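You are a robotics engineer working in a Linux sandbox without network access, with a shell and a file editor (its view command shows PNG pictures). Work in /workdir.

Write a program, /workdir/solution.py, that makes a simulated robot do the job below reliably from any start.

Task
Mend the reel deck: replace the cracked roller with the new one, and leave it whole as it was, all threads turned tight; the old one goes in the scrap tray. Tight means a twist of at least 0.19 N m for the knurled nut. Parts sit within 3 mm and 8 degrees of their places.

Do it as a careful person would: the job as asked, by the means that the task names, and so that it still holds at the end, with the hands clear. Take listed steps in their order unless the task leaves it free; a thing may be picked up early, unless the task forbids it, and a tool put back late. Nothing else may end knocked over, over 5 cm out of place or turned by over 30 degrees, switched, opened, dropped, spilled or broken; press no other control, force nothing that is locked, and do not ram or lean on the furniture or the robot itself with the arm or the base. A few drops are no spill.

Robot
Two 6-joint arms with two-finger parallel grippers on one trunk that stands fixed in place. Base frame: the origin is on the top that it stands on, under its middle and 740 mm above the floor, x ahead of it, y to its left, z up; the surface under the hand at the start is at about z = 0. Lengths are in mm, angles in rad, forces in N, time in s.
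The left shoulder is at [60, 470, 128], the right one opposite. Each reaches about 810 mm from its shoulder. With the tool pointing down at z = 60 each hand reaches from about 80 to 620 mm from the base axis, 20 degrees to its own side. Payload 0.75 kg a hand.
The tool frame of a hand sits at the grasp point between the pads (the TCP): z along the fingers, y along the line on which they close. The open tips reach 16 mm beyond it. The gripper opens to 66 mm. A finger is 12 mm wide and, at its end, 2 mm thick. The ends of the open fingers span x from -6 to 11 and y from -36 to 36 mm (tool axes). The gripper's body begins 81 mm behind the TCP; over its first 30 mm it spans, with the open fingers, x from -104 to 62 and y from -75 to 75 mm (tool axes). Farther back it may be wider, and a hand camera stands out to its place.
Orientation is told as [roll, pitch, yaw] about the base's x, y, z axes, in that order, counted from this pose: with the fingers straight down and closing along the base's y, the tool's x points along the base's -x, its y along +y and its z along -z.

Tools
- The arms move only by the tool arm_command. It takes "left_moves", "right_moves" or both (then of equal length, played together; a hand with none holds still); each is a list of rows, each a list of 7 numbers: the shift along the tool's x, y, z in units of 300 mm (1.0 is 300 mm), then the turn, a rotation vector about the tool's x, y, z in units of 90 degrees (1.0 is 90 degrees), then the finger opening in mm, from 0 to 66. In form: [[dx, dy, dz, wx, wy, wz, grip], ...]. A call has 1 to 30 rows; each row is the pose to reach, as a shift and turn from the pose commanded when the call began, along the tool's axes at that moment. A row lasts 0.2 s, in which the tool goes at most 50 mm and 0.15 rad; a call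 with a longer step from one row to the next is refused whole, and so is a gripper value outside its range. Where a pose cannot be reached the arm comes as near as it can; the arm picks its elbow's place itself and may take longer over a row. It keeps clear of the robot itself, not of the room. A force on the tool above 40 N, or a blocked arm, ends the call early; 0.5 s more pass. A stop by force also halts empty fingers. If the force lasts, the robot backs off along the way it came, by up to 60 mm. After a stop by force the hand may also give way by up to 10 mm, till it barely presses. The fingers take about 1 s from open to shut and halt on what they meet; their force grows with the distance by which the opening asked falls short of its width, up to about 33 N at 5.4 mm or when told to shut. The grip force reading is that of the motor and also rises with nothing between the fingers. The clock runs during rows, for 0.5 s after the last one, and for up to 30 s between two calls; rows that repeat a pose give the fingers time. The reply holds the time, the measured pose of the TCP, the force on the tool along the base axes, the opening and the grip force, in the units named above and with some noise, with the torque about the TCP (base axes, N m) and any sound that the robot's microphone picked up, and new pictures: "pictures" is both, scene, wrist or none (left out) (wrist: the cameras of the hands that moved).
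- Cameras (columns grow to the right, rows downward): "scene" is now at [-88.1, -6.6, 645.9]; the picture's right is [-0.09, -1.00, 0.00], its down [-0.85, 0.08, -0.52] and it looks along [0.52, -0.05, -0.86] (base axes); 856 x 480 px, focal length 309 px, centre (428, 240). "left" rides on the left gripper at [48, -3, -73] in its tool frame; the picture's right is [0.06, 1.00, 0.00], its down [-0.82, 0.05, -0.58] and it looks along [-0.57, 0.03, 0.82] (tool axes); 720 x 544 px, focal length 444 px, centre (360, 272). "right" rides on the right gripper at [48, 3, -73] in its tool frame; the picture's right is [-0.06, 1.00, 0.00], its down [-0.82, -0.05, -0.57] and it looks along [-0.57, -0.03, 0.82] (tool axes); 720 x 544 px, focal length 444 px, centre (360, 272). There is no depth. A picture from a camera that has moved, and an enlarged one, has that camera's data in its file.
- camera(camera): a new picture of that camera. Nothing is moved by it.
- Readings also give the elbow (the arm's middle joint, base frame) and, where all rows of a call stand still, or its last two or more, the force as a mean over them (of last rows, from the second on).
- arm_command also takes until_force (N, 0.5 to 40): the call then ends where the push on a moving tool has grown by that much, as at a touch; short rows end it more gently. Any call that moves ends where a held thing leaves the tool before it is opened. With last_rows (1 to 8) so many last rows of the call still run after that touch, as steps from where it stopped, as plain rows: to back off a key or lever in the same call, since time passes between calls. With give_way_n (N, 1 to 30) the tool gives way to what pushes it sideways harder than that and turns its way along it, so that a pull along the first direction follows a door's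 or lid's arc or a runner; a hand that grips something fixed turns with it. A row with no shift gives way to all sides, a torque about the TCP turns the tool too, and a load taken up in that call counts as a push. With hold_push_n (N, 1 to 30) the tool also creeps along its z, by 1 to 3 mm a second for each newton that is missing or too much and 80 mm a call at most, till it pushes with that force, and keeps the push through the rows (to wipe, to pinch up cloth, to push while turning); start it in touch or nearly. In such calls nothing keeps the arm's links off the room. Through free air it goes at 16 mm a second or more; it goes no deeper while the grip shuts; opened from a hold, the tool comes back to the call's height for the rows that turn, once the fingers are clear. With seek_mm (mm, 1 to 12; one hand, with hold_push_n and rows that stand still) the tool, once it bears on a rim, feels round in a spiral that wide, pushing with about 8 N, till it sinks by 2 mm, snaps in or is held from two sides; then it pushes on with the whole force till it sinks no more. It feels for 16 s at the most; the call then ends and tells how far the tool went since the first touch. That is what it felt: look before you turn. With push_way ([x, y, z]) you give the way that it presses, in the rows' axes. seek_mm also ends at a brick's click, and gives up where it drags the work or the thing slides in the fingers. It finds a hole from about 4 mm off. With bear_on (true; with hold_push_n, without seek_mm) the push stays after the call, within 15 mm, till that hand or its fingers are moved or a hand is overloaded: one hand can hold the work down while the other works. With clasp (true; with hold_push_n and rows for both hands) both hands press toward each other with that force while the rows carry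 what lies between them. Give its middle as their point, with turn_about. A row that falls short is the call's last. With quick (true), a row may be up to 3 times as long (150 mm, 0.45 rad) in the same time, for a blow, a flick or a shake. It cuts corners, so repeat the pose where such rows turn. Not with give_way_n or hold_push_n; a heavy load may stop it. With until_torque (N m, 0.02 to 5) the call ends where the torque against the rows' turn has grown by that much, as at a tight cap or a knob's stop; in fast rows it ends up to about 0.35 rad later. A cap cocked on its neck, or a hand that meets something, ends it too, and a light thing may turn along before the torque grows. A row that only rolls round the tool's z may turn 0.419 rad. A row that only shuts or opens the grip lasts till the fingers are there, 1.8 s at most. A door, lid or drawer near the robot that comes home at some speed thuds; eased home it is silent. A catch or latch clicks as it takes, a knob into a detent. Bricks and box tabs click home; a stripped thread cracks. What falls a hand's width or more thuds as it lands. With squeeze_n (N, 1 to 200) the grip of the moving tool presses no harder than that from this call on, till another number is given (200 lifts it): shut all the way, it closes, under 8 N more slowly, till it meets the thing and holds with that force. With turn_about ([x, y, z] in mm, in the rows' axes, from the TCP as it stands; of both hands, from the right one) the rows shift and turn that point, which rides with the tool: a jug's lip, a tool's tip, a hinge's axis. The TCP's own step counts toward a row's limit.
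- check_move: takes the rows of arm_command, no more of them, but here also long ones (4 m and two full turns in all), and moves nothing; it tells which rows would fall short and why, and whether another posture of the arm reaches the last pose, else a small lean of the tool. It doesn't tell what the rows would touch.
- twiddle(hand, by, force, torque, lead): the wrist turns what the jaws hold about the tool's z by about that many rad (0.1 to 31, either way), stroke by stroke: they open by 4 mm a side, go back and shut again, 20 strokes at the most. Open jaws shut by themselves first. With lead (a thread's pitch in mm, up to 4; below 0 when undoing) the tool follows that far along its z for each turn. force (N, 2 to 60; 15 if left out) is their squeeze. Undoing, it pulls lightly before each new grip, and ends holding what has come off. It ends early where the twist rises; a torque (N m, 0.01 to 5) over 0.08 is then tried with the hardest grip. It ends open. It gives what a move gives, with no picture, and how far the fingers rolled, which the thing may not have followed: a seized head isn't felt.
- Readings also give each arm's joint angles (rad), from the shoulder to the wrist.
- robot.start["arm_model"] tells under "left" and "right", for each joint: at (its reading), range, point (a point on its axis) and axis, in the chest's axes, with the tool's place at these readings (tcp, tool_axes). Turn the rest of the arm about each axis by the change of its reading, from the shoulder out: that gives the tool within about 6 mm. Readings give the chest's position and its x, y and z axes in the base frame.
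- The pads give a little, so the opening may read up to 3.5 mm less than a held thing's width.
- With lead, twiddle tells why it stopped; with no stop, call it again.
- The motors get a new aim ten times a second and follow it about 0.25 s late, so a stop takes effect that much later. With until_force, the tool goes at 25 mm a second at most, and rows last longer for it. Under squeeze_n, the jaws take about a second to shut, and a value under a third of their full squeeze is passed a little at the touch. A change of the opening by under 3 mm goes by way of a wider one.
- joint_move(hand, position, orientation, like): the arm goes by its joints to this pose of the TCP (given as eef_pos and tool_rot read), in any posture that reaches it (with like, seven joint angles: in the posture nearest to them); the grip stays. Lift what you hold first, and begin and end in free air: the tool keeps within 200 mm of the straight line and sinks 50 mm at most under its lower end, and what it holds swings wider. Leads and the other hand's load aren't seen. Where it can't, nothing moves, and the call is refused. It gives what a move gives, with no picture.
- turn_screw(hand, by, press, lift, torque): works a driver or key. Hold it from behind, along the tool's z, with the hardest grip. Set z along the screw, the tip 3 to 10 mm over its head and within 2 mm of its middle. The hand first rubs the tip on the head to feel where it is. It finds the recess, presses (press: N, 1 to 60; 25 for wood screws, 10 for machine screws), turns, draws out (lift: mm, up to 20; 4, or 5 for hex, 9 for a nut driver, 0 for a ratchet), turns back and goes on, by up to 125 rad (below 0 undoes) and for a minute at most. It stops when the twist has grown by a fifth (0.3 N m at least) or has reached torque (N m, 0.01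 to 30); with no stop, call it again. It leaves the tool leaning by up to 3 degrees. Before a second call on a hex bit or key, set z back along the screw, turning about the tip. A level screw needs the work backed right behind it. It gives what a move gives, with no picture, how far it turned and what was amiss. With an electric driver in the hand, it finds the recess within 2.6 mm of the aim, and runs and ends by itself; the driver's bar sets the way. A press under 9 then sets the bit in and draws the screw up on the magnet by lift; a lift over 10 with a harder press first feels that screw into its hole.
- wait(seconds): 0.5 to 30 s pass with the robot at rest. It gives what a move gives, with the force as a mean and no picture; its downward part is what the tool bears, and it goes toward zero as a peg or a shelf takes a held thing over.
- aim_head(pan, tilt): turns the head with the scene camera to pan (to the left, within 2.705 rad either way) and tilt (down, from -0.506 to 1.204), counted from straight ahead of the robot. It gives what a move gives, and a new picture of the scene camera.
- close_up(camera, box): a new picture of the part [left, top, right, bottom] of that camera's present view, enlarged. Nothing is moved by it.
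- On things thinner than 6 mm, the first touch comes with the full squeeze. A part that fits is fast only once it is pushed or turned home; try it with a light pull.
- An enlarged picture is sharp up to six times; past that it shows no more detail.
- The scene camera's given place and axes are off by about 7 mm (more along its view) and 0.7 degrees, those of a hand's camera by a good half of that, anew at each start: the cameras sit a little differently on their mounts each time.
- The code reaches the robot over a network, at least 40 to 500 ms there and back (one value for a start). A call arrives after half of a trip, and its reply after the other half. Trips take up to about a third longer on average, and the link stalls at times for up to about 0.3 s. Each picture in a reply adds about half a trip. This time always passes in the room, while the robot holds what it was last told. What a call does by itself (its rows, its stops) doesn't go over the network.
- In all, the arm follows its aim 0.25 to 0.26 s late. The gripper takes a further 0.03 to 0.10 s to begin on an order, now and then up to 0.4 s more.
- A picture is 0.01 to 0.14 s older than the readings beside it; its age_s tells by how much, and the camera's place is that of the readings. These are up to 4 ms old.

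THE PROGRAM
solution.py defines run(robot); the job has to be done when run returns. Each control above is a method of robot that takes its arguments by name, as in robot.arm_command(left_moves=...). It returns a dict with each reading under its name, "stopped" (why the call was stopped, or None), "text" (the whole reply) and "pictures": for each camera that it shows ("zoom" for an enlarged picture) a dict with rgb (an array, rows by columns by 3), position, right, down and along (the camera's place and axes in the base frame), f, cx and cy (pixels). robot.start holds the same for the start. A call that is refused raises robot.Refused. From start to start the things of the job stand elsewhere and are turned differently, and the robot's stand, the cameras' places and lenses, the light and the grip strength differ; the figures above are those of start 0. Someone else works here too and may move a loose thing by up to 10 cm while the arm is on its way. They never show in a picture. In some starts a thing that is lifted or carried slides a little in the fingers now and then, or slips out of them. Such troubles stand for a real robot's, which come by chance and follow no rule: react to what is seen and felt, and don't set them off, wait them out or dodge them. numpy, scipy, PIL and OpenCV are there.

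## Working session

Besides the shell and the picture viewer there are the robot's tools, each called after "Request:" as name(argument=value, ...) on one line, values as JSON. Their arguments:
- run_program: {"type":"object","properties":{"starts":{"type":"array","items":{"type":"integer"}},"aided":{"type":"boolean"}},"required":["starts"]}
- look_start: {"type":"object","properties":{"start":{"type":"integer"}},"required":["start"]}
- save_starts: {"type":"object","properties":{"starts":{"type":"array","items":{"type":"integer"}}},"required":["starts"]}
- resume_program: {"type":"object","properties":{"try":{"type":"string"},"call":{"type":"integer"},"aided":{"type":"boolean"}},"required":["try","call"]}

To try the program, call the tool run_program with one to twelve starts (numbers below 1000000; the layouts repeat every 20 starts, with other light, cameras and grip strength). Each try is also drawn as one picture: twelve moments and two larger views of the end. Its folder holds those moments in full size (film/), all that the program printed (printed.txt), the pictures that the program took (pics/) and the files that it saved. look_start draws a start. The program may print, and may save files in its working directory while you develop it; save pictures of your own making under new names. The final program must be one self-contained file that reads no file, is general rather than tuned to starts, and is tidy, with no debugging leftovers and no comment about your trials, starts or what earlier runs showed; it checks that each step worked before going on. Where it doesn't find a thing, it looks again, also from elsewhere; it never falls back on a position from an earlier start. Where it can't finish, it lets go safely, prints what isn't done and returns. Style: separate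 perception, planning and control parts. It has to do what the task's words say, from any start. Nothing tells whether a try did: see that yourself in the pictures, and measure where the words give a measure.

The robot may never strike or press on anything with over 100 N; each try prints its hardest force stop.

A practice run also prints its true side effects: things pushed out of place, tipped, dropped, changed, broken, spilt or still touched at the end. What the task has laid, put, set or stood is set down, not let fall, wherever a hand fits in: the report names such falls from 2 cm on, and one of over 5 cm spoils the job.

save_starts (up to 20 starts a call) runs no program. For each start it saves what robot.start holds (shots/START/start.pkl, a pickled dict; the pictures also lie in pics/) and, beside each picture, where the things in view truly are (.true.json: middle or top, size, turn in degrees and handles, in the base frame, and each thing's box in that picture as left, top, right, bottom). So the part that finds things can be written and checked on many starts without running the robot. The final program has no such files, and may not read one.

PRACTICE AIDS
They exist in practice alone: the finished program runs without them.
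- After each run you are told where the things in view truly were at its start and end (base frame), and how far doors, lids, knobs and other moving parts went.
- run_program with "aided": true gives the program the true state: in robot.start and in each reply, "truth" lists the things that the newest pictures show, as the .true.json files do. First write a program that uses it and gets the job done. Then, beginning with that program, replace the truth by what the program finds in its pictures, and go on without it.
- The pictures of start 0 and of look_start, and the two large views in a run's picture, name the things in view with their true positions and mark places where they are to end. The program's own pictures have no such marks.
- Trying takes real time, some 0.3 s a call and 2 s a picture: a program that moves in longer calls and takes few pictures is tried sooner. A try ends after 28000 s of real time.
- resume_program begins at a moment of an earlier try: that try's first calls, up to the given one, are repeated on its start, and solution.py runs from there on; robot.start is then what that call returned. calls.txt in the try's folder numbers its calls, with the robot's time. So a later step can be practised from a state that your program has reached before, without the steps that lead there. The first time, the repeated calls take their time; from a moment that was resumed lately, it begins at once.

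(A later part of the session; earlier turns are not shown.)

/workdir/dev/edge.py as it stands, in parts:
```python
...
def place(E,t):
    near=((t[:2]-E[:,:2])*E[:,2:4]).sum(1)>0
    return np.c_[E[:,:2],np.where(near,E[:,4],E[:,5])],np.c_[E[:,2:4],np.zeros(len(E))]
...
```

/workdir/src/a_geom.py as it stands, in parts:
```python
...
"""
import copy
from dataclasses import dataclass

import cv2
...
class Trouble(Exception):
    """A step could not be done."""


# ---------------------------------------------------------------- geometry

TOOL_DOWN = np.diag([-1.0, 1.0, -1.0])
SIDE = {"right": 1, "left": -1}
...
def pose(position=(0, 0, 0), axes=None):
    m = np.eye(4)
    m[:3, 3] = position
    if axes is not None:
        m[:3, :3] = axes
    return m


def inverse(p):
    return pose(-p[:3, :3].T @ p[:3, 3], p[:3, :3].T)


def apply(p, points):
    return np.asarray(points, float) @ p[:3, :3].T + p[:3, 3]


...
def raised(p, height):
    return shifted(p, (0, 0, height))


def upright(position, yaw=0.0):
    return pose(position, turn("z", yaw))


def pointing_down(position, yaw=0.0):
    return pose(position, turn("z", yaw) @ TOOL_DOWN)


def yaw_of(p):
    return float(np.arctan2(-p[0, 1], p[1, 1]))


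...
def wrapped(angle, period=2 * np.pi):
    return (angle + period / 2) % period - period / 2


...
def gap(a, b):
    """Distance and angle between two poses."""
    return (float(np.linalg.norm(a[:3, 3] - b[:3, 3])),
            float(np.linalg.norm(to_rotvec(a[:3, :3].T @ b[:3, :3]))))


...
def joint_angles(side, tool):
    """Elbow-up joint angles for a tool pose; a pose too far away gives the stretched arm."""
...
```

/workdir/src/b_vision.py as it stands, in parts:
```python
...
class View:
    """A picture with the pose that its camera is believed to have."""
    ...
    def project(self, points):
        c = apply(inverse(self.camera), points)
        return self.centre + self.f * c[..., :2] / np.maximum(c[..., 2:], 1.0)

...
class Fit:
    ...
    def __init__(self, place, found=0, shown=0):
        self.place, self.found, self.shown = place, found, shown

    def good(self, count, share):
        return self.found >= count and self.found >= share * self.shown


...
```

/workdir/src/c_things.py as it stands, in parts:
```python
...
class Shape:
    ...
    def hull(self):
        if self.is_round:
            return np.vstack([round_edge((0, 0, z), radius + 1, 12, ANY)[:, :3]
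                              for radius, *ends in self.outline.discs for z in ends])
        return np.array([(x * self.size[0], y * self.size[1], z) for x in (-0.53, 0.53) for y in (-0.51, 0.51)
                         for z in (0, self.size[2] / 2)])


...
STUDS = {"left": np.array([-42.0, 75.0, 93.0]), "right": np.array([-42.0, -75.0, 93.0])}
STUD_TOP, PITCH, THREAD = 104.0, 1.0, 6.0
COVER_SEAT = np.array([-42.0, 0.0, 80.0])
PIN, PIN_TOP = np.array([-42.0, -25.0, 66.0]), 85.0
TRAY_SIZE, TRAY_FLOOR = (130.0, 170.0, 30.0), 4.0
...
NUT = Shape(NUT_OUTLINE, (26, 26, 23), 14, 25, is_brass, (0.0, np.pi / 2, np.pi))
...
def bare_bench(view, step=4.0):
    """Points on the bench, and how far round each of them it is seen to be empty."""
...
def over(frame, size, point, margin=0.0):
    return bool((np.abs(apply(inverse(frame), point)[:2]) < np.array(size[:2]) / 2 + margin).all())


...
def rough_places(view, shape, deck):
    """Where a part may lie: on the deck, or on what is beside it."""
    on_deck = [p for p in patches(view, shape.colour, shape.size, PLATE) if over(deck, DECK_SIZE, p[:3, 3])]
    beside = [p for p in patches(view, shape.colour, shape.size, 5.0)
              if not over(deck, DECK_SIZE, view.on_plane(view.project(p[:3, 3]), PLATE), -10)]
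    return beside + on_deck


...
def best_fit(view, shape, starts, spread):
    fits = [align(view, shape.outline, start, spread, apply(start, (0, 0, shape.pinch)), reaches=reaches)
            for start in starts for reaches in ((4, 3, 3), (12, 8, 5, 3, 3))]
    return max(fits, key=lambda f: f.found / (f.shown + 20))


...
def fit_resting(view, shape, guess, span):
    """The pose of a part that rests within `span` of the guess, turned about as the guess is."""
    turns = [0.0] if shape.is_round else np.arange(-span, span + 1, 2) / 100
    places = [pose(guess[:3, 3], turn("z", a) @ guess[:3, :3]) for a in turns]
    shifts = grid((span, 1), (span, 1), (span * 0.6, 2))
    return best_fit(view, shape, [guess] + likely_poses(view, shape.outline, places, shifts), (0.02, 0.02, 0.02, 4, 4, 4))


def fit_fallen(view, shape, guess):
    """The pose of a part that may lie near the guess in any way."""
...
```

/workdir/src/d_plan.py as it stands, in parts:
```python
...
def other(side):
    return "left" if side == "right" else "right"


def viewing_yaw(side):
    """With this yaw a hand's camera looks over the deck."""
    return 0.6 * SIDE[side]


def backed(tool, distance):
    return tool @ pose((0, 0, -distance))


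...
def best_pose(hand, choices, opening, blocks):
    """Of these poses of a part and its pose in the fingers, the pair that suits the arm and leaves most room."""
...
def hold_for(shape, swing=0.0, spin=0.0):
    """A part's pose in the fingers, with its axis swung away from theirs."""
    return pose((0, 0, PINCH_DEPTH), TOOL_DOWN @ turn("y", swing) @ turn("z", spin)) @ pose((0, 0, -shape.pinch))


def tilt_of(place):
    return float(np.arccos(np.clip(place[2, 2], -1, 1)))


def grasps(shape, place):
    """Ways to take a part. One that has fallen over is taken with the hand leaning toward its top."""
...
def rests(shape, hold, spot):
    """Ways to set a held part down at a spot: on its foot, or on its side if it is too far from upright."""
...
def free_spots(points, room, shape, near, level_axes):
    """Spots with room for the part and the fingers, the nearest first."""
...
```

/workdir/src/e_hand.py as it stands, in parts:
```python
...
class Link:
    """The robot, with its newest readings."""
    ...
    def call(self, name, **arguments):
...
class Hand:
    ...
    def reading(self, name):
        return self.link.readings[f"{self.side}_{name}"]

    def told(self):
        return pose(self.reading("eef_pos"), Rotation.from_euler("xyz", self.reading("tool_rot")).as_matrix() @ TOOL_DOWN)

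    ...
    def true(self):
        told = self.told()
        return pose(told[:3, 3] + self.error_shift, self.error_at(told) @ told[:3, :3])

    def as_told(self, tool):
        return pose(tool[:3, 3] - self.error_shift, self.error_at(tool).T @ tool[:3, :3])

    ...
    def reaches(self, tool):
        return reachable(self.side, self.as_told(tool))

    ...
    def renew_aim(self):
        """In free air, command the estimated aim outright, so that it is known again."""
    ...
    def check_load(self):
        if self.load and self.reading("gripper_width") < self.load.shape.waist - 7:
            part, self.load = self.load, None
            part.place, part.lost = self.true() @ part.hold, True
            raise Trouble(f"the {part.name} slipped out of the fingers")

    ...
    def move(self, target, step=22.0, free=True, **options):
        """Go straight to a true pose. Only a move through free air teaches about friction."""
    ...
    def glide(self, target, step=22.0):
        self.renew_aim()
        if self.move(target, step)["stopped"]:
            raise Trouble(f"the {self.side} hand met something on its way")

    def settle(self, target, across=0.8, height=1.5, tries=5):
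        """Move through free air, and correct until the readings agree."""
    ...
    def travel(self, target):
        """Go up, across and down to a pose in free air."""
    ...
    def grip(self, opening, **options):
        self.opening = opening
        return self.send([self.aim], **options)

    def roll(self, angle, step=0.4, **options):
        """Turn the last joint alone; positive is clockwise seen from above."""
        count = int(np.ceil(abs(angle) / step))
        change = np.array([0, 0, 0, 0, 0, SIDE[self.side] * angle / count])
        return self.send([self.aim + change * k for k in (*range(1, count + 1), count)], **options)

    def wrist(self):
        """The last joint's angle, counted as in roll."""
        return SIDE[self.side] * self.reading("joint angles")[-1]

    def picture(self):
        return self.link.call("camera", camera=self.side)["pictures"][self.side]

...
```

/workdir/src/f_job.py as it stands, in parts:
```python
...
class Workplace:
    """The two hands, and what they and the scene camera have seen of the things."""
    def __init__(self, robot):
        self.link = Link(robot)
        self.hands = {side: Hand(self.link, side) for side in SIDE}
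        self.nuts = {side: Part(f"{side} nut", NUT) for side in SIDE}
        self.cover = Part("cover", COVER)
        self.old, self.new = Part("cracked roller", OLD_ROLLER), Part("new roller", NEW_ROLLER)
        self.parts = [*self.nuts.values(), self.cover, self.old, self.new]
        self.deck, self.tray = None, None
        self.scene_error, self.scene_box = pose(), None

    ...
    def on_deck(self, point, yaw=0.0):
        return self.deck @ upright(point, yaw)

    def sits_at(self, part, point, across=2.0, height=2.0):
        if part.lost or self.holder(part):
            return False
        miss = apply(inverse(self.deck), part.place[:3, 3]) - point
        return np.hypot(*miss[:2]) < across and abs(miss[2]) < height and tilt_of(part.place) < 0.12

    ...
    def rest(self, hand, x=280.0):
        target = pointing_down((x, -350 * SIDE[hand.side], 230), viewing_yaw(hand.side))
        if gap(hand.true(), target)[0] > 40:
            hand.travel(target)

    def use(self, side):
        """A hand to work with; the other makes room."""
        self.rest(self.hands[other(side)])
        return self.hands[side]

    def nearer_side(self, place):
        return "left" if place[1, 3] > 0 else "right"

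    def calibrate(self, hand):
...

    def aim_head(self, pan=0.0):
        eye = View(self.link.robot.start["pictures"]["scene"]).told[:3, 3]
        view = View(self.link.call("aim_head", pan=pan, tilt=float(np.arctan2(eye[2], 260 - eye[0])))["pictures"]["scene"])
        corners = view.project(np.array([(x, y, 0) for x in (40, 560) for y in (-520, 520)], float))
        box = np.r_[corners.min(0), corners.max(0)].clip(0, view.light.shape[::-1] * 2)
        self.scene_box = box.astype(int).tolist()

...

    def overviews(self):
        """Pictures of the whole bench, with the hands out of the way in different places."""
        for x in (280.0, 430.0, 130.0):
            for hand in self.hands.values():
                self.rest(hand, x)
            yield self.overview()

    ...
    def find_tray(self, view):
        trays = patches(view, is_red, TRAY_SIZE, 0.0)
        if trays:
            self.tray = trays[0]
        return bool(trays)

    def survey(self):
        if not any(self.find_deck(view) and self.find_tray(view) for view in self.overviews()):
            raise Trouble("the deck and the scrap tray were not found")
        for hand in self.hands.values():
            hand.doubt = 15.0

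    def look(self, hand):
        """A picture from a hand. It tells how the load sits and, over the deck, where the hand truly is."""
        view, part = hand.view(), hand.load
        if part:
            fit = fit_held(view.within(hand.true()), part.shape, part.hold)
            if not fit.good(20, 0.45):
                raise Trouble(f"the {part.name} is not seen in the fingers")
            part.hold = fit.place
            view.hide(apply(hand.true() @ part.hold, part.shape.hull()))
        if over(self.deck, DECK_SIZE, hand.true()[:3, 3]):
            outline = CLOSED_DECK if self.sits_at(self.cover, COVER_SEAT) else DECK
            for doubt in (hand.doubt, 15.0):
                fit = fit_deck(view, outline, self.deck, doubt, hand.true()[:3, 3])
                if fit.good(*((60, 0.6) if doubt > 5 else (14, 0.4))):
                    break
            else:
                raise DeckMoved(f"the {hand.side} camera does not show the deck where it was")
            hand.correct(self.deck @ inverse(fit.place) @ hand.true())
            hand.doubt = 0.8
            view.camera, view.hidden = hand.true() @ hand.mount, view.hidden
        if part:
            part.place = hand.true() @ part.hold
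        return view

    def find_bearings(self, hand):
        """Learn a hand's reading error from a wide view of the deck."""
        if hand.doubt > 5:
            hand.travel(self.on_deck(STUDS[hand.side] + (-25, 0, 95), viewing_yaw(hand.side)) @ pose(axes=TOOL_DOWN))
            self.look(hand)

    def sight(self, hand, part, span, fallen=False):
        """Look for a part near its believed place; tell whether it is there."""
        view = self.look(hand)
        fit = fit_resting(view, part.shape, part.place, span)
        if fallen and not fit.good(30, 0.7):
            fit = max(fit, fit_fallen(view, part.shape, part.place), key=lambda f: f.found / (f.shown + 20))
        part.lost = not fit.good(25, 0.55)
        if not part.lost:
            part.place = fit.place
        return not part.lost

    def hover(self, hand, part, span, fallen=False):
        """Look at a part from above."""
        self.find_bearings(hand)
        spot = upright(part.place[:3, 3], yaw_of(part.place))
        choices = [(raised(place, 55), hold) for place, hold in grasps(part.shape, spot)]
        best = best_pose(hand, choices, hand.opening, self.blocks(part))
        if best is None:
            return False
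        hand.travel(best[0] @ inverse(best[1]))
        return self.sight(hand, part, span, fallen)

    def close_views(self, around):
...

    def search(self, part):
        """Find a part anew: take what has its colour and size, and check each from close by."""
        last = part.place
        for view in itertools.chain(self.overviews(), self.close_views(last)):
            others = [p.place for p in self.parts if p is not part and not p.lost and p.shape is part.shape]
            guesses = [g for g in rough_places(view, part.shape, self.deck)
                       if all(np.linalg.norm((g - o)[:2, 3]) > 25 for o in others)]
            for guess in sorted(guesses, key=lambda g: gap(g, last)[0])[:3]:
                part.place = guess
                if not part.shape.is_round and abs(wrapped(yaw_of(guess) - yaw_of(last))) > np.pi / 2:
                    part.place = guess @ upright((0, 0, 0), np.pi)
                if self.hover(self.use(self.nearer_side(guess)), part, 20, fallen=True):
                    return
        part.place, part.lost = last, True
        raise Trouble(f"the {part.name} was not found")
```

View /workdir/view/a.png

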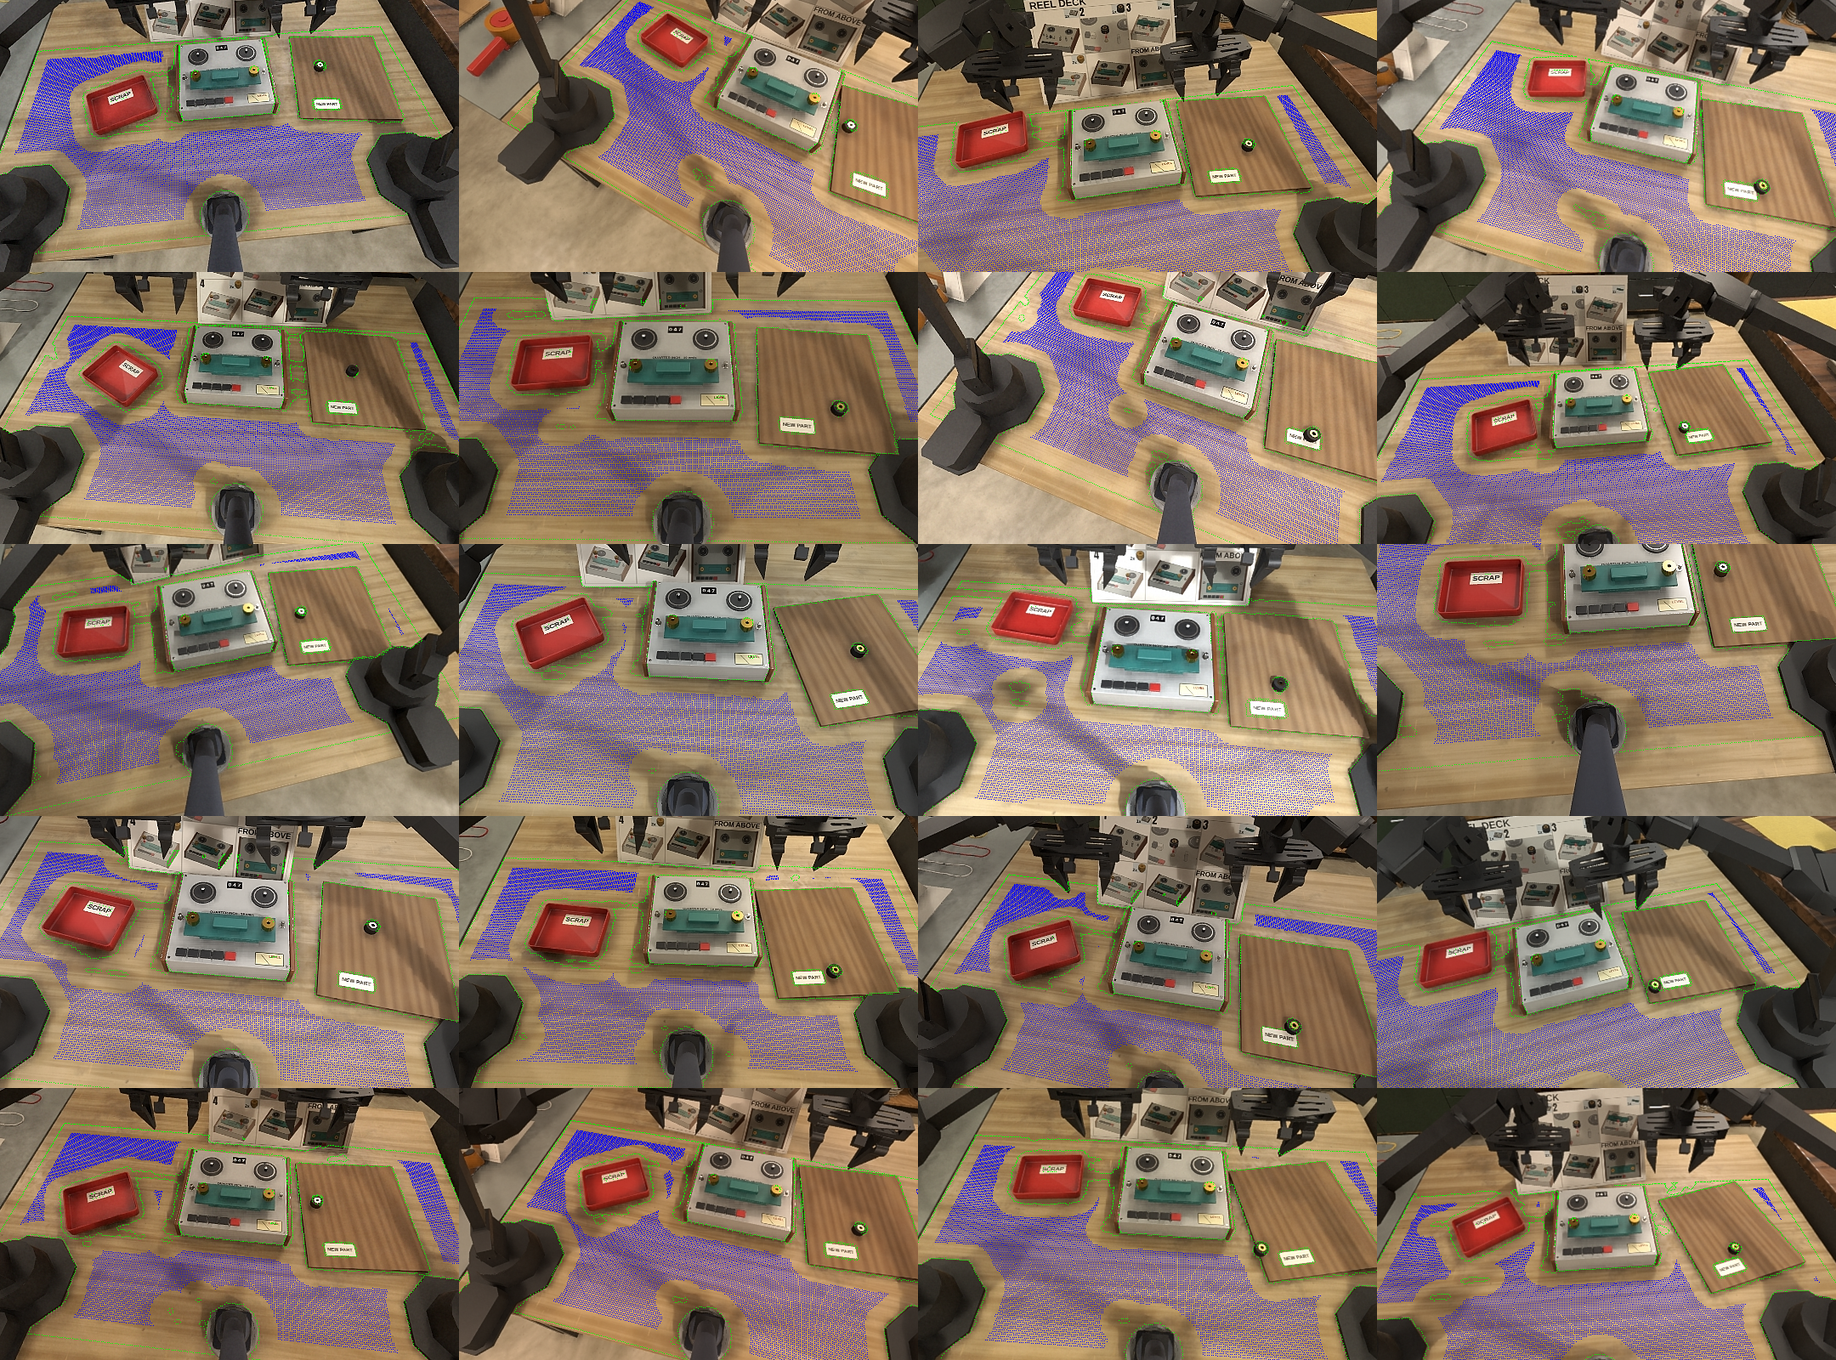

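```bash
cd /workdir && python3 - <<'E'
s=open('src/f_job.py').read()
old=s[s.index("    def aim_head("):s.index("    def overviews(")]
s=s.replace(old,'''    def aim_head(self):
        eye = View(self.link.robot.start["pictures"]["scene"]).told[:3, 3]
        reply = self.link.call("aim_head", pan=0.0, tilt=float(np.arctan2(eye[2], 260 - eye[0])))
        self.scene = View(reply["pictures"]["scene"])

    def overview(self, points=((40, -520, 0), (40, 520, 0), (560, 0, 0))):
        """An enlarged picture from the scene camera that holds these points."""
        pixels = self.scene.project(apply(inverse(self.scene_error), points))
        box = np.r_[pixels.min(0) - 20, pixels.max(0) + 20].clip(0, self.scene.light.shape[::-1] * 2)
        view = View(self.link.call("close_up", camera="scene", box=box.astype(int).tolist())["pictures"]["zoom"])
        view.camera = self.scene_error @ view.told
        return view

''')
s=s.replace("self.scene_error, self.scene_box = pose(), None","self.scene, self.scene_error = None, pose()")
s=s.replace("            view.camera, view.hidden = hand.true() @ hand.mount, view.hidden\n","            view.camera = hand.true() @ hand.mount\n")
old=s[s.index("    def sight(self"):s.index("    def hover(self")]
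s=s.replace(old,'''    def sight(self, hand, part, span, fallen=False):
        """Look for a part near its believed place; tell whether it is there."""
        fit = (fit_anyhow if fallen else fit_resting)(self.look(hand), part.shape, part.place, span)
        part.lost = not fit.good(25, 0.55)
        if not part.lost:
            part.place = fit.place
        return not part.lost

''')
old=s[s.index("    def search(self"):]
s=s.replace(old,'''    def candidates(self, part, view):
        """Where the picture shows something like the part, the best match first."""
        twins = [p.place for p in self.parts if p is not part and p.shape is part.shape and not p.lost]
        guesses = [guess for guess in rough_places(view, part.shape, self.deck)
                   if all(np.linalg.norm((guess - twin)[:2, 3]) > 25 for twin in twins)]
        fits = []
        for guess in sorted(guesses, key=lambda g: gap(g, part.place)[0])[:8]:
            if abs(wrapped(yaw_of(guess) - yaw_of(part.place))) > np.pi / 2:
                guess = guess @ upright((0, 0, 0), np.pi)
            close = self.overview(apply(guess, part.shape.hull()))
            fits.append((fit_anyhow(close, part.shape, guess, 12).quality, guess))
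        return [guess for _, guess in sorted(fits, key=lambda f: -f[0])]

    def search(self, part):
        """Find a part anew, and check it from close by."""
        last = part.place
        for view in itertools.chain(self.overviews(), self.close_views(last)):
            for guess in self.candidates(part, view)[:2]:
                part.place = guess
                if self.hover(self.use(self.nearer_side(guess)), part, 20, fallen=True):
                    return
            part.place = last
        raise Trouble(f"the {part.name} was not found")
''')
open('src/f_job.py','w').write(s)
s=open('src/c_things.py').read()
s=s.replace("key=lambda f: f.found / (f.shown + 20))","key=lambda f: f.quality)")
s+='''

def fit_anyhow(view, shape, guess, span):
    fit = fit_resting(view, shape, guess, span)
    return fit if fit.good(30, 0.75) else max(fit, fit_fallen(view, shape, guess), key=lambda f: f.quality)
'''
open('src/c_things.py','w').write(s)
s=open('src/b_vision.py').read()
s=s.replace("        self.place, self.found, self.shown = place, found, shown\n","        self.place, self.found, self.shown = place, found, shown\n        self.quality = found / (shown + 20)\n")
open('src/b_vision.py','w').write(s)
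a=open('src/a_geom.py').read()
a=a.replace('import copy\n','import copy\nimport itertools\n')
a=a.replace('''    """A step could not be done."""
''','''    """A step could not be done."""


class DeckMoved(Trouble):
    """The deck is no longer where it was seen."""
''')
open('src/a_geom.py','w').write(a)
E
cat > src/g_mend.py <<'E'


class Mender(Workplace):
    """The steps of the job. Each may be begun again after a trouble."""

    STROKE = 2.6
    TWIST = 0.28

    def tool_for(self, part, place):
        return place @ inverse(part.hold)

    def grasp_for(self, hand, part):
        return best_pose(hand, grasps(part.shape, part.place), hand.opening, self.blocks(part))

    def open_for(self, hand, part):
        if hand.opening != part.shape.waist + 14:
            hand.grip(part.shape.waist + 14)

    def pick(self, hand, part):
        """Take a part and lift it a little. Tell whether it came."""
        self.open_for(hand, part)
        if not self.hover(hand, part, 20, fallen=True):
            raise Trouble(f"the {part.name} is not where it was seen")
        for distance in (26, 26, 26):
            choice = self.grasp_for(hand, part)
            if choice is None:
                raise Trouble(f"the {hand.side} hand cannot get at the {part.name}")
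            part.place, part.hold = choice
            planned = part.place
            hand.travel(backed(self.tool_for(part, planned), distance))
            if not self.sight(hand, part, 8):
                raise Trouble(f"the {part.name} is not where it was seen")
            if gap(part.place, planned)[0] < 5:
                break
        hand.settle(self.tool_for(part, part.place), 1.0, 1.5)
        hand.grip(0, squeeze_n=200)
        if abs(hand.reading("gripper_width") - part.shape.waist) > 4:
            raise Trouble(f"the fingers missed the {part.name}")
        hand.load, start = part, hand.true()
        hand.move(raised(start, 9), step=3, free=False)
        if hand.true()[2, 3] < start[2, 3] + 5:
            hand.move(start, step=3, free=False)
            self.let_go(hand)
            return False
        hand.move(raised(start, 28), step=4, free=False)
        self.look(hand)
        return True

    def let_go(self, hand):
        part, hand.load = hand.load, None
        self.open_for(hand, part)
        hand.renew_aim()
        hand.glide(backed(hand.true(), 40), step=8)

    def take(self, hand, part):
        """Get a part into a hand, upright in its fingers, wherever and however it lies."""
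        for _ in range(8):
            holder = self.holder(part)
            if holder is hand and tilt_of(pose(axes=TOOL_DOWN) @ part.hold) < 0.25:
                return
            if holder:
                self.put_aside(holder, part, also=hand)
                continue
            if part.lost:
                self.search(part)
            picker = next((h for h in (hand, self.hands[other(hand.side)]) if self.grasp_for(h, part)), None)
            if picker is None:
                raise Trouble(f"neither hand can get at the {part.name}")
            if not self.pick(self.use(picker.side), part):
                raise Trouble(f"the {part.name} does not come away")
        raise Trouble(f"the {part.name} could not be brought into the {hand.side} hand")

    def set_down(self, hand, part, place):
        hand.travel(self.tool_for(part, raised(place, 16)))
        self.look(hand)
        hand.settle(self.tool_for(part, raised(place, 8)), 2, 1.5)
        hand.move(self.tool_for(part, raised(place, -2.5)), step=3, free=False)
        part.place = place
        self.let_go(hand)
        self.sight(hand, part, 10, fallen=True)

    def put_aside(self, hand, part, also=None):
        """Set a held part on a free spot of the bench, which a second hand may have to reach too."""
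        also = also or hand
        near = (150, 0) if also is not hand else (130, -SIDE[hand.side] * (240 if part.shape is NUT else 120))
        blocks = self.blocks(part)
        for spot in free_spots(*bare_bench(self.overview()), part.shape, near, self.deck[:3, :3])[:150]:
            if spot[0, 3] > 70 and also.reaches(pointing_down(spot[:3, 3] + (0, 0, 100))):
                choice = best_pose(hand, rests(part.shape, part.hold, spot), part.shape.waist + 14, blocks)
                if choice:
                    return self.set_down(hand, part, choice[0])
        raise Trouble(f"there is no free spot for the {part.name}")

    def insert(self, hand, part, seat, entry):
        """Lower a held part over its pins, which it meets `entry` mm above its seat."""
        self.find_bearings(hand)
        hand.travel(self.tool_for(part, raised(seat, entry + 40)))
        self.look(hand)
        for attempt in range(4):
            over_pins = raised(seat, entry + 4)
            hand.settle(self.tool_for(part, raised(over_pins, 8)), 1.0, 2.0)
            for _ in range(3):
                self.look(hand)
                if np.linalg.norm((part.place - over_pins)[:2, 3]) < 0.6 and part.place[2, 3] < over_pins[2, 3] + 2:
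                    break
                hand.settle(self.tool_for(part, over_pins), 0.4, 1.2)
            hand.move(self.tool_for(part, raised(seat, entry - 6.5)), step=2, free=False)
            self.look(hand)
            if part.place[2, 3] < seat[2, 3] + entry - 3 and tilt_of(part.place) < 0.06:
                hand.move(self.tool_for(part, raised(seat, -3)), step=2, free=False)
                part.place = seat
                self.let_go(hand)
                return self.sight(hand, part, 6)
        raise Trouble(f"the {part.name} does not go over its pins")

    def over_nut(self, hand, height, wrist=None):
        """Centre the open fingers on the stud, round a nut that stands this high above its seat."""
        yaw = viewing_yaw(hand.side)
        if wrist is not None:
            hand.renew_aim()
            hand.roll(wrist - hand.wrist())
            yaw = yaw_of(self.deck.T @ hand.true())
        hand.settle(self.on_deck(STUDS[hand.side] + (0, 0, height), yaw) @ inverse(hold_for(NUT)))

    def nut_height(self, hand):
        """See how high the nut between the open fingers stands above its seat."""
        nut = self.nuts[hand.side]
        height = nut.place[2, 3] - STUDS[hand.side][2]
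        self.over_nut(hand, height + 8, hand.wrist_for(self.on_deck(STUDS[hand.side], viewing_yaw(hand.side))))
        if not self.sight(hand, nut, 6) or not self.sits_at(nut, STUDS[hand.side] + (0, 0, 3), 2.5, 5):
            raise Trouble(f"the {nut.name} is not on its stud")
        return nut.place[2, 3] - STUDS[hand.side][2]

    def stroke(self, hand, way, **options):
        """Turn the nut by one swing of the wrist, down (1) or up (-1). Tell whether it went freely."""
        nut = self.nuts[hand.side]
        self.over_nut(hand, nut.place[2, 3] - STUDS[hand.side][2], -way * self.STROKE)
        hand.grip(0, squeeze_n=22)
        if abs(hand.reading("gripper_width") - NUT.waist) > 4:
            raise Trouble(f"the fingers missed the {nut.name}")
        start = hand.wrist()
        stopped = hand.roll(way * self.STROKE - start, **options)["stopped"]
        height = nut.place[2, 3] - STUDS[hand.side][2] - (hand.wrist() - start) * PITCH / (2 * np.pi)
        nut.place = self.on_deck(STUDS[hand.side] + (0, 0, np.clip(height, 0, THREAD)))
        self.open_for(hand, nut)
        return not stopped

    def approach_nut(self, hand):
        nut = self.nuts[hand.side]
        self.open_for(hand, nut)
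        self.find_bearings(hand)
        hand.travel(self.on_deck(STUDS[hand.side] + (0, 0, 35), viewing_yaw(hand.side)) @ inverse(hold_for(NUT)))
        self.look(hand)
        return self.nut_height(hand)

    def remove_nut(self, side):
        hand, nut = self.use(side), self.nuts[side]
        for _ in range(4):
            if not self.sits_at(nut, STUDS[side] + (0, 0, 3), 2.5, 5):
                return self.clear_away(hand, nut)
            turns = max(THREAD - self.approach_nut(hand), 0) / PITCH + 0.5
            for _ in range(int(np.ceil(turns * np.pi / self.STROKE))):
                self.stroke(hand, -1)
            self.nut_height(hand)
            self.pick(hand, nut)
        raise Trouble(f"the {nut.name} does not come off")

    def clear_away(self, hand, part):
        """See that a part stands on the bench."""
        for _ in range(3):
            if not part.lost and not self.holder(part) and part.place[2, 3] < 15 and tilt_of(part.place) < 0.1:
                return
            self.take(hand, part)
            self.put_aside(hand, part)
        raise Trouble(f"the {part.name} does not stay on the bench")

    def remove_cover(self):
        self.clear_away(self.hands[self.nearer_side(self.deck)], self.cover)

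    def scrap_roller(self):
        for _ in range(3):
            hand = self.hands[self.nearer_side(self.tray)]
            self.take(hand, self.old)
            for _ in range(3):
                tray = self.tray
                hand.travel(pointing_down(tray[:3, 3] + (0, 0, TRAVEL_HEIGHT), viewing_yaw(hand.side)))
                if not self.find_tray(self.overview()) and not any(map(self.find_tray, self.overviews())):
                    raise Trouble("the scrap tray was not found")
                if gap(tray, self.tray)[0] < 15:
                    break
            self.set_down(hand, self.old, upright(self.tray[:3, 3] + (0, 0, TRAY_FLOOR), viewing_yaw(hand.side)))
            if self.is_scrapped():
                return
        raise Trouble("the cracked roller does not stay in the tray")

    def is_scrapped(self):
        return not self.old.lost and over(self.tray, TRAY_SIZE, self.old.place[:3, 3], -15) and self.old.place[2, 3] < 25

    def fit_part(self, side, part, seat, entry):
        for _ in range(3):
            hand = self.hands[side]
            self.take(hand, part)
            yaw = viewing_yaw(side) if part.shape.is_round else 0.0
            self.insert(self.use(side), part, self.on_deck(seat, yaw), entry - seat[2])
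            if self.sits_at(part, seat):
                return
        raise Trouble(f"the {part.name} does not sit in its place")

    def fit_roller(self):
        self.fit_part("right", self.new, PIN, PIN_TOP)

    def fit_cover(self):
        self.fit_part(self.nearer_side(self.deck), self.cover, COVER_SEAT, STUD_TOP - 10)

    def fit_nut(self, side):
        hand, nut = self.use(side), self.nuts[side]
        if not self.sits_at(nut, STUDS[side] + (0, 0, 3), 2.5, 5):
            self.fit_part(side, nut, STUDS[side] + (0, 0, THREAD), STUD_TOP)
        height = self.approach_nut(hand)
        for _ in range(8):
            free = all(self.stroke(hand, 1, until_torque=0.1) for _ in range(4 if height > 4 else 3))
            height = self.nut_height(hand)
            if not free and height < 0.8:
                return self.tighten(hand)
        raise Trouble(f"the {nut.name} does not run down")

    def tighten(self, hand):
        """Turn on with the hardest grip, until the nut resists the twist right after a fresh grip."""
        nut = self.nuts[hand.side]
        for _ in range(5):
            self.over_nut(hand, 0.0, 0.0)
            friction = np.mean([hand.twist(0.06) for _ in range(3)][1:])
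            hand.grip(0, squeeze_n=200)
            twists = []
            while len(twists) < 10 and (len(twists) < 2 or min(twists[-2:]) < self.TWIST):
                twists.append(hand.twist(0.06) - friction)
            self.open_for(hand, nut)
            if len(twists) <= 4:
                return hand.glide(raised(hand.true(), 40), step=8)
        raise Trouble(f"the {nut.name} does not get tight")

    def withdraw(self):
        """After a trouble: open empty fingers and lift both hands clear."""
        for hand in self.hands.values():
            if not hand.load and hand.opening < 30:
                hand.grip(44)
            if hand.true()[2, 3] < TRAVEL_HEIGHT - 10:
                hand.renew_aim()
                hand.move(raised(hand.true(), TRAVEL_HEIGHT - hand.true()[2, 3]), step=8, free=False)

    def persist(self, step, *arguments, tries=5):
        for left in reversed(range(tries)):
            try:
                if self.deck_moved:
                    self.survey()
                    self.deck_moved = False
                return step(*arguments)
            except Trouble as trouble:
                if not left:
                    raise
                print(f"{trouble}; trying again")
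                self.deck_moved = self.deck_moved or isinstance(trouble, DeckMoved)
                with contextlib.suppress(Trouble):
                    self.withdraw()

    def begin(self):
        for hand in self.hands.values():
            self.calibrate(hand)
        self.aim_head()
        self.survey()
        for part, seat in ((self.cover, COVER_SEAT), (self.old, PIN), *[(self.nuts[s], STUDS[s]) for s in SIDE]):
            part.place, part.lost = self.on_deck(seat), False

    def finish(self):
        for hand in self.hands.values():
            self.rest(hand)

    def steps(self):
        return [("find the things", self.begin),
                ("take off the left nut", self.remove_nut, "left"),
                ("take off the right nut", self.remove_nut, "right"),
                ("take off the cover", self.remove_cover),
                ("put the cracked roller in the scrap tray", self.scrap_roller),
                ("fit the new roller", self.fit_roller),
                ("fit the cover", self.fit_cover),
                ("fit and tighten the right nut", self.fit_nut, "right"),
                ("fit and tighten the left nut", self.fit_nut, "left"),
                ("bring the hands clear", self.finish)]


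def run(robot):
    mender = Mender(robot)
    steps = mender.steps()
    for done, (name, *step) in enumerate(steps):
        try:
            mender.persist(*step)
        except Trouble as trouble:
            print(f"Stopped: {trouble}. Not done: {', '.join(name for name, *_ in steps[done:])}.")
            return
        print(f"Done: {name}.")
E
python3 - <<'E'
s=open('/workdir/src/e_hand.py').read()
s=s.replace('''    def picture(self):''','''    def wrist_for(self, place):
        """The last joint's angle when pointing down with this level pose's yaw."""
        return SIDE[self.side] * joint_angles(self.side, self.as_told(place @ pose(axes=TOOL_DOWN)))[5]

    def twist(self, angle):
        """Roll a little, and tell the torque against it."""
        self.roll(angle)
        return self.reading("moment")[2]

    def picture(self):''')
s=s.replace("count = int(np.ceil(abs(angle) / step))","count = max(1, int(np.ceil(abs(angle) / step)))")
open('/workdir/src/e_hand.py','w').write(s)
s=open('/workdir/src/f_job.py').read()
s=s.replace("self.deck, self.tray = None, None","self.deck, self.tray, self.deck_moved = None, None, False")
open('/workdir/src/f_job.py','w').write(s)
a=open('/workdir/src/a_geom.py').read()
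a=a.replace('import copy\n','import contextlib\nimport copy\n')
open('/workdir/src/a_geom.py','w').write(a)
E
cat > dev/trace.py <<'E'

# ---- development tracing
import pickle, functools, traceback, time
np.set_printoptions(linewidth=220,suppress=True,precision=2)
LOG=[]; VIEWS=[]; ST={'truth':[],'pics':0,'depth':0,'clock':0}
KNOWN=('clock','left_','right_','chest','head pan','left joints','right joints')
def P(*a): print(f"[{len(LOG)} t{ST['clock']:.0f}]"+' '*ST['depth'],*[' '.join(str(x).split()) for x in a])
_call=Link.call
def _logged(self,name,**kw):
    r=_call(self,name,**kw)
    LOG.append((len(LOG)+1,name,kw,{k:v for k,v in r.items() if k!='pictures'}))
    if r.get('pictures'): ST['pics']+=1
    if 'truth' in r: ST['truth']=r['truth']
    if 'clock' in r: ST['clock']=r['clock']
    for l in r['text'].split('\n'):
        if l and l!='taken' and not l.startswith(KNOWN) and 'f, cx and cy' not in l: P('>>',name,l[:200])
    return r
Link.call=_logged
NAMES={'left nut':'knurled nut','right nut':'knurled nut','cover':'head cover'}
def tr(w,part):
    if not ST['truth']: return ''
    dk=[t for t in ST['truth'] if t['name']=='portable reel deck']
    if dk: ST['deck']=np.array([*dk[0]['centre'][:2],0])
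    c=apply(inverse(w.deck),apply(part.place,(0,0,part.shape.size[2]/2)))
    T=[t for t in ST['truth'] if t['name']==NAMES.get(part.name,part.name)]
    if not T or 'deck' not in ST: return 'T none'
    t=min(T,key=lambda t:np.linalg.norm(t['centre']-ST['deck']-c))
    return f"| T {t['centre']} err {(c-(t['centre']-ST['deck'])).round(1)} yaw {t['yaw']} tilt {t['tilt']}"
def desc(w,part):
    return f"{part.name} at {apply(inverse(w.deck),part.place[:3,3])} tilt {np.degrees(tilt_of(part.place)):.1f} {tr(w,part)}"
def wrapm(cls,name,before=None,after=None):
    f=getattr(cls,name)
    @functools.wraps(f)
    def g(self,*a,**k):
        if before: P(name,before(self,*a,**k))
        ST['depth']+=1
        try: r=f(self,*a,**k)
        finally: ST['depth']-=1
        if after:
            m=after(r,self,*a,**k)
            if m: P(name,'->',m)
        return r
    setattr(cls,name,g)
def wrapf(name):
    f=globals()[name]
    def g(view,*a,**k):
        t=time.process_time(); r=f(view,*a,**k); ST[name]=f"{r.found}/{r.shown}"+(f" ({time.process_time()-t:.1f}s)" if time.process_time()-t>1.5 else '')
        VIEWS.append(dict(call=len(LOG),pic=ST['pics'],fn=name,camera=view.camera.copy(),hidden=np.packbits(view.hidden),args=[x if isinstance(x,(np.ndarray,float,int)) else ([n for n in ('NUT','COVER','NEW_ROLLER','OLD_ROLLER','DECK','CLOSED_DECK') if globals()[n] is x] or [None])[0] for x in a],place=r.place,found=r.found,shown=r.shown))
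        return r
    globals()[name]=g
for n in ('fit_deck','fit_held','fit_resting','fit_fallen'): wrapf(n)
_look=Workplace.look
def look(self,hand):
    old=hand.true(); ST['fit_deck']=ST['fit_held']=None
    try: return _look(self,hand)
    finally:
        m=f"pic{ST['pics']} tcp {apply(inverse(self.deck),hand.true()[:3,3])} Fz {hand.reading('ft_force')[2]}"
        if ST['fit_deck']: m+=f" deck {ST['fit_deck']} d{hand.true()[:3,3]-old[:3,3]} {np.degrees(gap(old,hand.true())[1]):.2f}deg"
        if hand.load: p=hand.load; m+=f" held {ST['fit_held']} {p.hold[:3,3]} {np.degrees(p.hold[:2,2]).round(1)} w{hand.reading('gripper_width')} {desc(self,p)}"
        P('look',m)
Workplace.look=look
nm=lambda s,*a,**k:' '.join(getattr(x,'name',getattr(x,'side',x if isinstance(x,str) else '')) for x in a)
for n in ('pick','take','put_aside','insert','search','let_go','tighten'): wrapm(Mender,n,nm)
wrapm(Workplace,'sight',None,lambda r,s,h,p,*a,**k:f"{r} {ST.get('fit_resting')} {ST.pop('fit_fallen','')} {desc(s,p)}")
wrapm(Workplace,'find_deck',None,lambda r,s,v:f"{r} {ST.get('fit_deck')} {s.deck is not None and (s.deck[:3,3],np.degrees(yaw_of(s.deck)))}")
wrapm(Workplace,'find_tray',None,lambda r,s,v:f"{r} {s.tray is not None and s.tray[:3,3]}")
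wrapm(Workplace,'candidates',None,lambda r,s,p,v:str([g[:3,3].round() for g in r]))
wrapm(Mender,'set_down',lambda s,h,p,place:f"{p.name} {place[:3,3]} yaw {yaw_of(place):.2f}")
def nutyaw(s,h): return [(t['centre'],t['yaw']) for t in ST['truth'] if t['name']=='knurled nut' and 'deck' in ST and np.linalg.norm(t['centre']-ST['deck']-STUDS[h.side])<30]
wrapm(Mender,'stroke',None,lambda r,s,h,way,**k:f"{r} wrist {h.wrist():.2f} Mz {LOG[-2][3][h.side+'_moment'][2]} w {LOG[-2][3][h.side+'_gripper_width']} tcp {apply(inverse(s.deck),h.true()[:3,3])-STUDS[h.side]} {nutyaw(s,h)}")
wrapm(Hand,'twist',None,lambda r,h,a:f"{r} w {h.reading('gripper_width')} wrist {np.degrees(h.wrist()):.1f} {[t['yaw'] for t in ST['truth'] if t['name']=='knurled nut']}")
_run=run
def run(robot):
    ST['truth']=robot.start.get('truth',[])
    try: _run(robot)
    except Exception: traceback.print_exc(file=__import__('sys').stdout)
    finally:
        pickle.dump(LOG,open('log.pkl','wb')); pickle.dump(VIEWS,open('views.pkl','wb'))
E
cat > dev/mk.sh <<'E'
#!/bin/bash
# mk.sh            -> traced build;  mk.sh final -> clean build;  mk.sh eN -> traced + dev/eN.py
cd /workdir
if [ "$1" = final ]; then cat src/[a-z]_*.py > solution.py
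else cat src/[a-z]_*.py dev/trace.py ${1:+dev/$1.py} > solution.py; fi
python3 -c "import solution" && python3 -m pyflakes solution.py 2>/dev/null; wc -l solution.py
E
sed -i 's/\[a-e\]_/[a-z]_/' dev/lib.py; dev/mk.sh
```

```text
1456 solution.py
```

```bash
cd /workdir && wc -l src/*.py dev/trace.py && python3 -m pyflakes --version
```

```text
  132 src/a_geom.py
  271 src/b_vision.py
  187 src/c_things.py
   98 src/d_plan.py
  191 src/e_hand.py
  199 src/f_job.py
  300 src/g_mend.py
   78 dev/trace.py
 1456 total
python3.13: No module named pyflakes
```

Request:
run_program(starts=[0], aided=true)

```text
start 0: the program ran to its end; ended at 505 s after 344 calls; force stops 0; side effects: reel cover is still touched; picture: runs/010_start0/film.png
truly, at the start (base frame, mm): new roller middle [395.0, -323.0, 20.0], turned -61.0 degrees; head cover middle [328.0, -30.0, 94.0], turned -90.0 degrees; knurled nut middle [328.0, 45.0, 104.0], turned -90.0 degrees; knurled nut middle [328.0, -105.0, 104.0], turned -90.0 degrees; scrap tray inside top [321.0, 264.0, 4.0], turned -70.0 degrees; portable reel deck middle [370.0, -30.0, 52.0], turned -90.0 degrees; scrap tray middle [321.0, 264.0, 15.0], turned -70.0 degrees; spares board middle [370.0, -383.0, 6.0], turned -96.0 degrees; reel deck leaflet middle [655.0, -11.0, 133.0], turned -91.0 degrees
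truly, at the end (base frame, mm): new roller middle [328.0, -55.0, 75.0], turned -60.0 degrees; head cover middle [303.0, -104.0, 171.0], turned -146.0 degrees; knurled nut middle [133.0, 248.0, 12.0], turned 123.0 degrees; knurled nut middle [137.0, -232.0, 12.0], turned 121.0 degrees; cracked roller middle [327.0, 271.0, 13.0], turned 22.0 degrees; scrap tray inside top [323.0, 265.0, 4.0], turned -70.0 degrees; portable reel deck middle [370.0, -30.0, 52.0], turned -90.0 degrees; scrap tray middle [323.0, 265.0, 15.0], turned -70.0 degrees; spares board middle [370.0, -383.0, 6.0], turned -96.0 degrees; reel deck leaflet middle [655.0, -11.0, 133.0], turned -91.0 degrees
 [0.1 0.2 1.1] yaw -90.0 tilt 0
[325 t473]  look pic64 tcp [-42.63 0.01 119. ] Fz 5.2 deck 13/19 d[0. 0. 0.] 0.00deg held 43/53 [-0.54 -0.12 31.04] [0.5 0.6] w23.1 cover at [-41.87 0.12 97.65] tilt 0.2 | T [327.0, -30.0, 101.0] err [ 1.1 0.2 10.1] yaw -90.0 tilt 1
the right camera does not show the deck where it was; trying again
[329 t480] find_deck -> True 266/272 (array([363.34, -38.48, 0. ]), np.float64(-0.13511209232772353))
[329 t480] find_tray -> True [319.87 260.72 0. ]
[329 t480] take right cover
[329 t480] insert right cover
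[331 t483]  look pic66 tcp [-66.4 -75.16 186.8 ] Fz -6.3 deck 26/35 d[0. 0. 0.] 0.00deg held 49/52 [-0.5 -0.1 31.25] [0.4 0.1] w23.1 cover at [-41.87 0.12 97.65] tilt 0.2 | T [303.0, -105.0, 169.0] err [ 25.1 75.2 -57.9] yaw -146.0 tilt 0
the right camera does not show the deck where it was; trying again
[334 t488] find_deck -> True 264/272 (array([363.33, -38.37, 0. ]), np.float64(-0.12165731115837167))
[334 t488] find_tray -> True [319.9 260.85 0. ]
[334 t488] take right cover
[334 t488] insert right cover
[336 t491]  look pic68 tcp [-66.21 -75.16 186. ] Fz -6.8 deck 27/34 d[0. 0. 0.] 0.00deg held 51/52 [-0.44 -0.11 31.21] [0.4 0.2] w23.1 cover at [-41.87 0.12 97.65] tilt 0.2 | T [303.0, -105.0, 168.0] err [ 25.1 75.2 -56.9] yaw -146.0 tilt 1
the right camera does not show the deck where it was; trying again
[338 t494] find_deck -> True 265/272 (array([363.34, -38.37, 0. ]), np.float64(-0.12264327886059426))
[338 t494] find_tray -> True [320.06 261.08 0. ]
[338 t494] take right cover
[338 t494] insert right cover
[340 t498]  look pic70 tcp [-67.22 -74.77 188. ] Fz -5.8 deck 23/27 d[0. 0. 0.] 0.00deg held 50/52 [-0.4 -0.1 31.2] [0.4 0.2] w23.1 cover at [-41.87 0.12 97.65] tilt 0.2 | T [302.0, -105.0, 170.0] err [ 26.1 75.2 -58.9] yaw -146.0 tilt 1
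the right camera does not show the deck where it was; trying again
[342 t501] find_deck -> True 265/272 (array([363.34, -38.38, -0. ]), np.float64(-0.12443043466716282))
[342 t501] find_tray -> True [320.1 260.93 0. ]
[342 t501] take right cover
[342 t501] insert right cover
[344 t504]  look pic72 tcp [-66.32 -74.06 188.7 ] Fz -4.0 deck 26/34 d[0. 0. 0.] 0.00deg held 51/52 [-0.45 -0.12 31.21] [0.4 0.2] w23.1 cover at [-41.87 0.12 97.65] tilt 0.2 | T [303.0, -104.0, 171.0] err [ 25.1 74.2 -59.9] yaw -146.0 tilt 1
Stopped: the right camera does not show the deck where it was. Not done: fit the cover, fit and tighten the right nut, fit and tighten the left nut, bring the hands clear.
```

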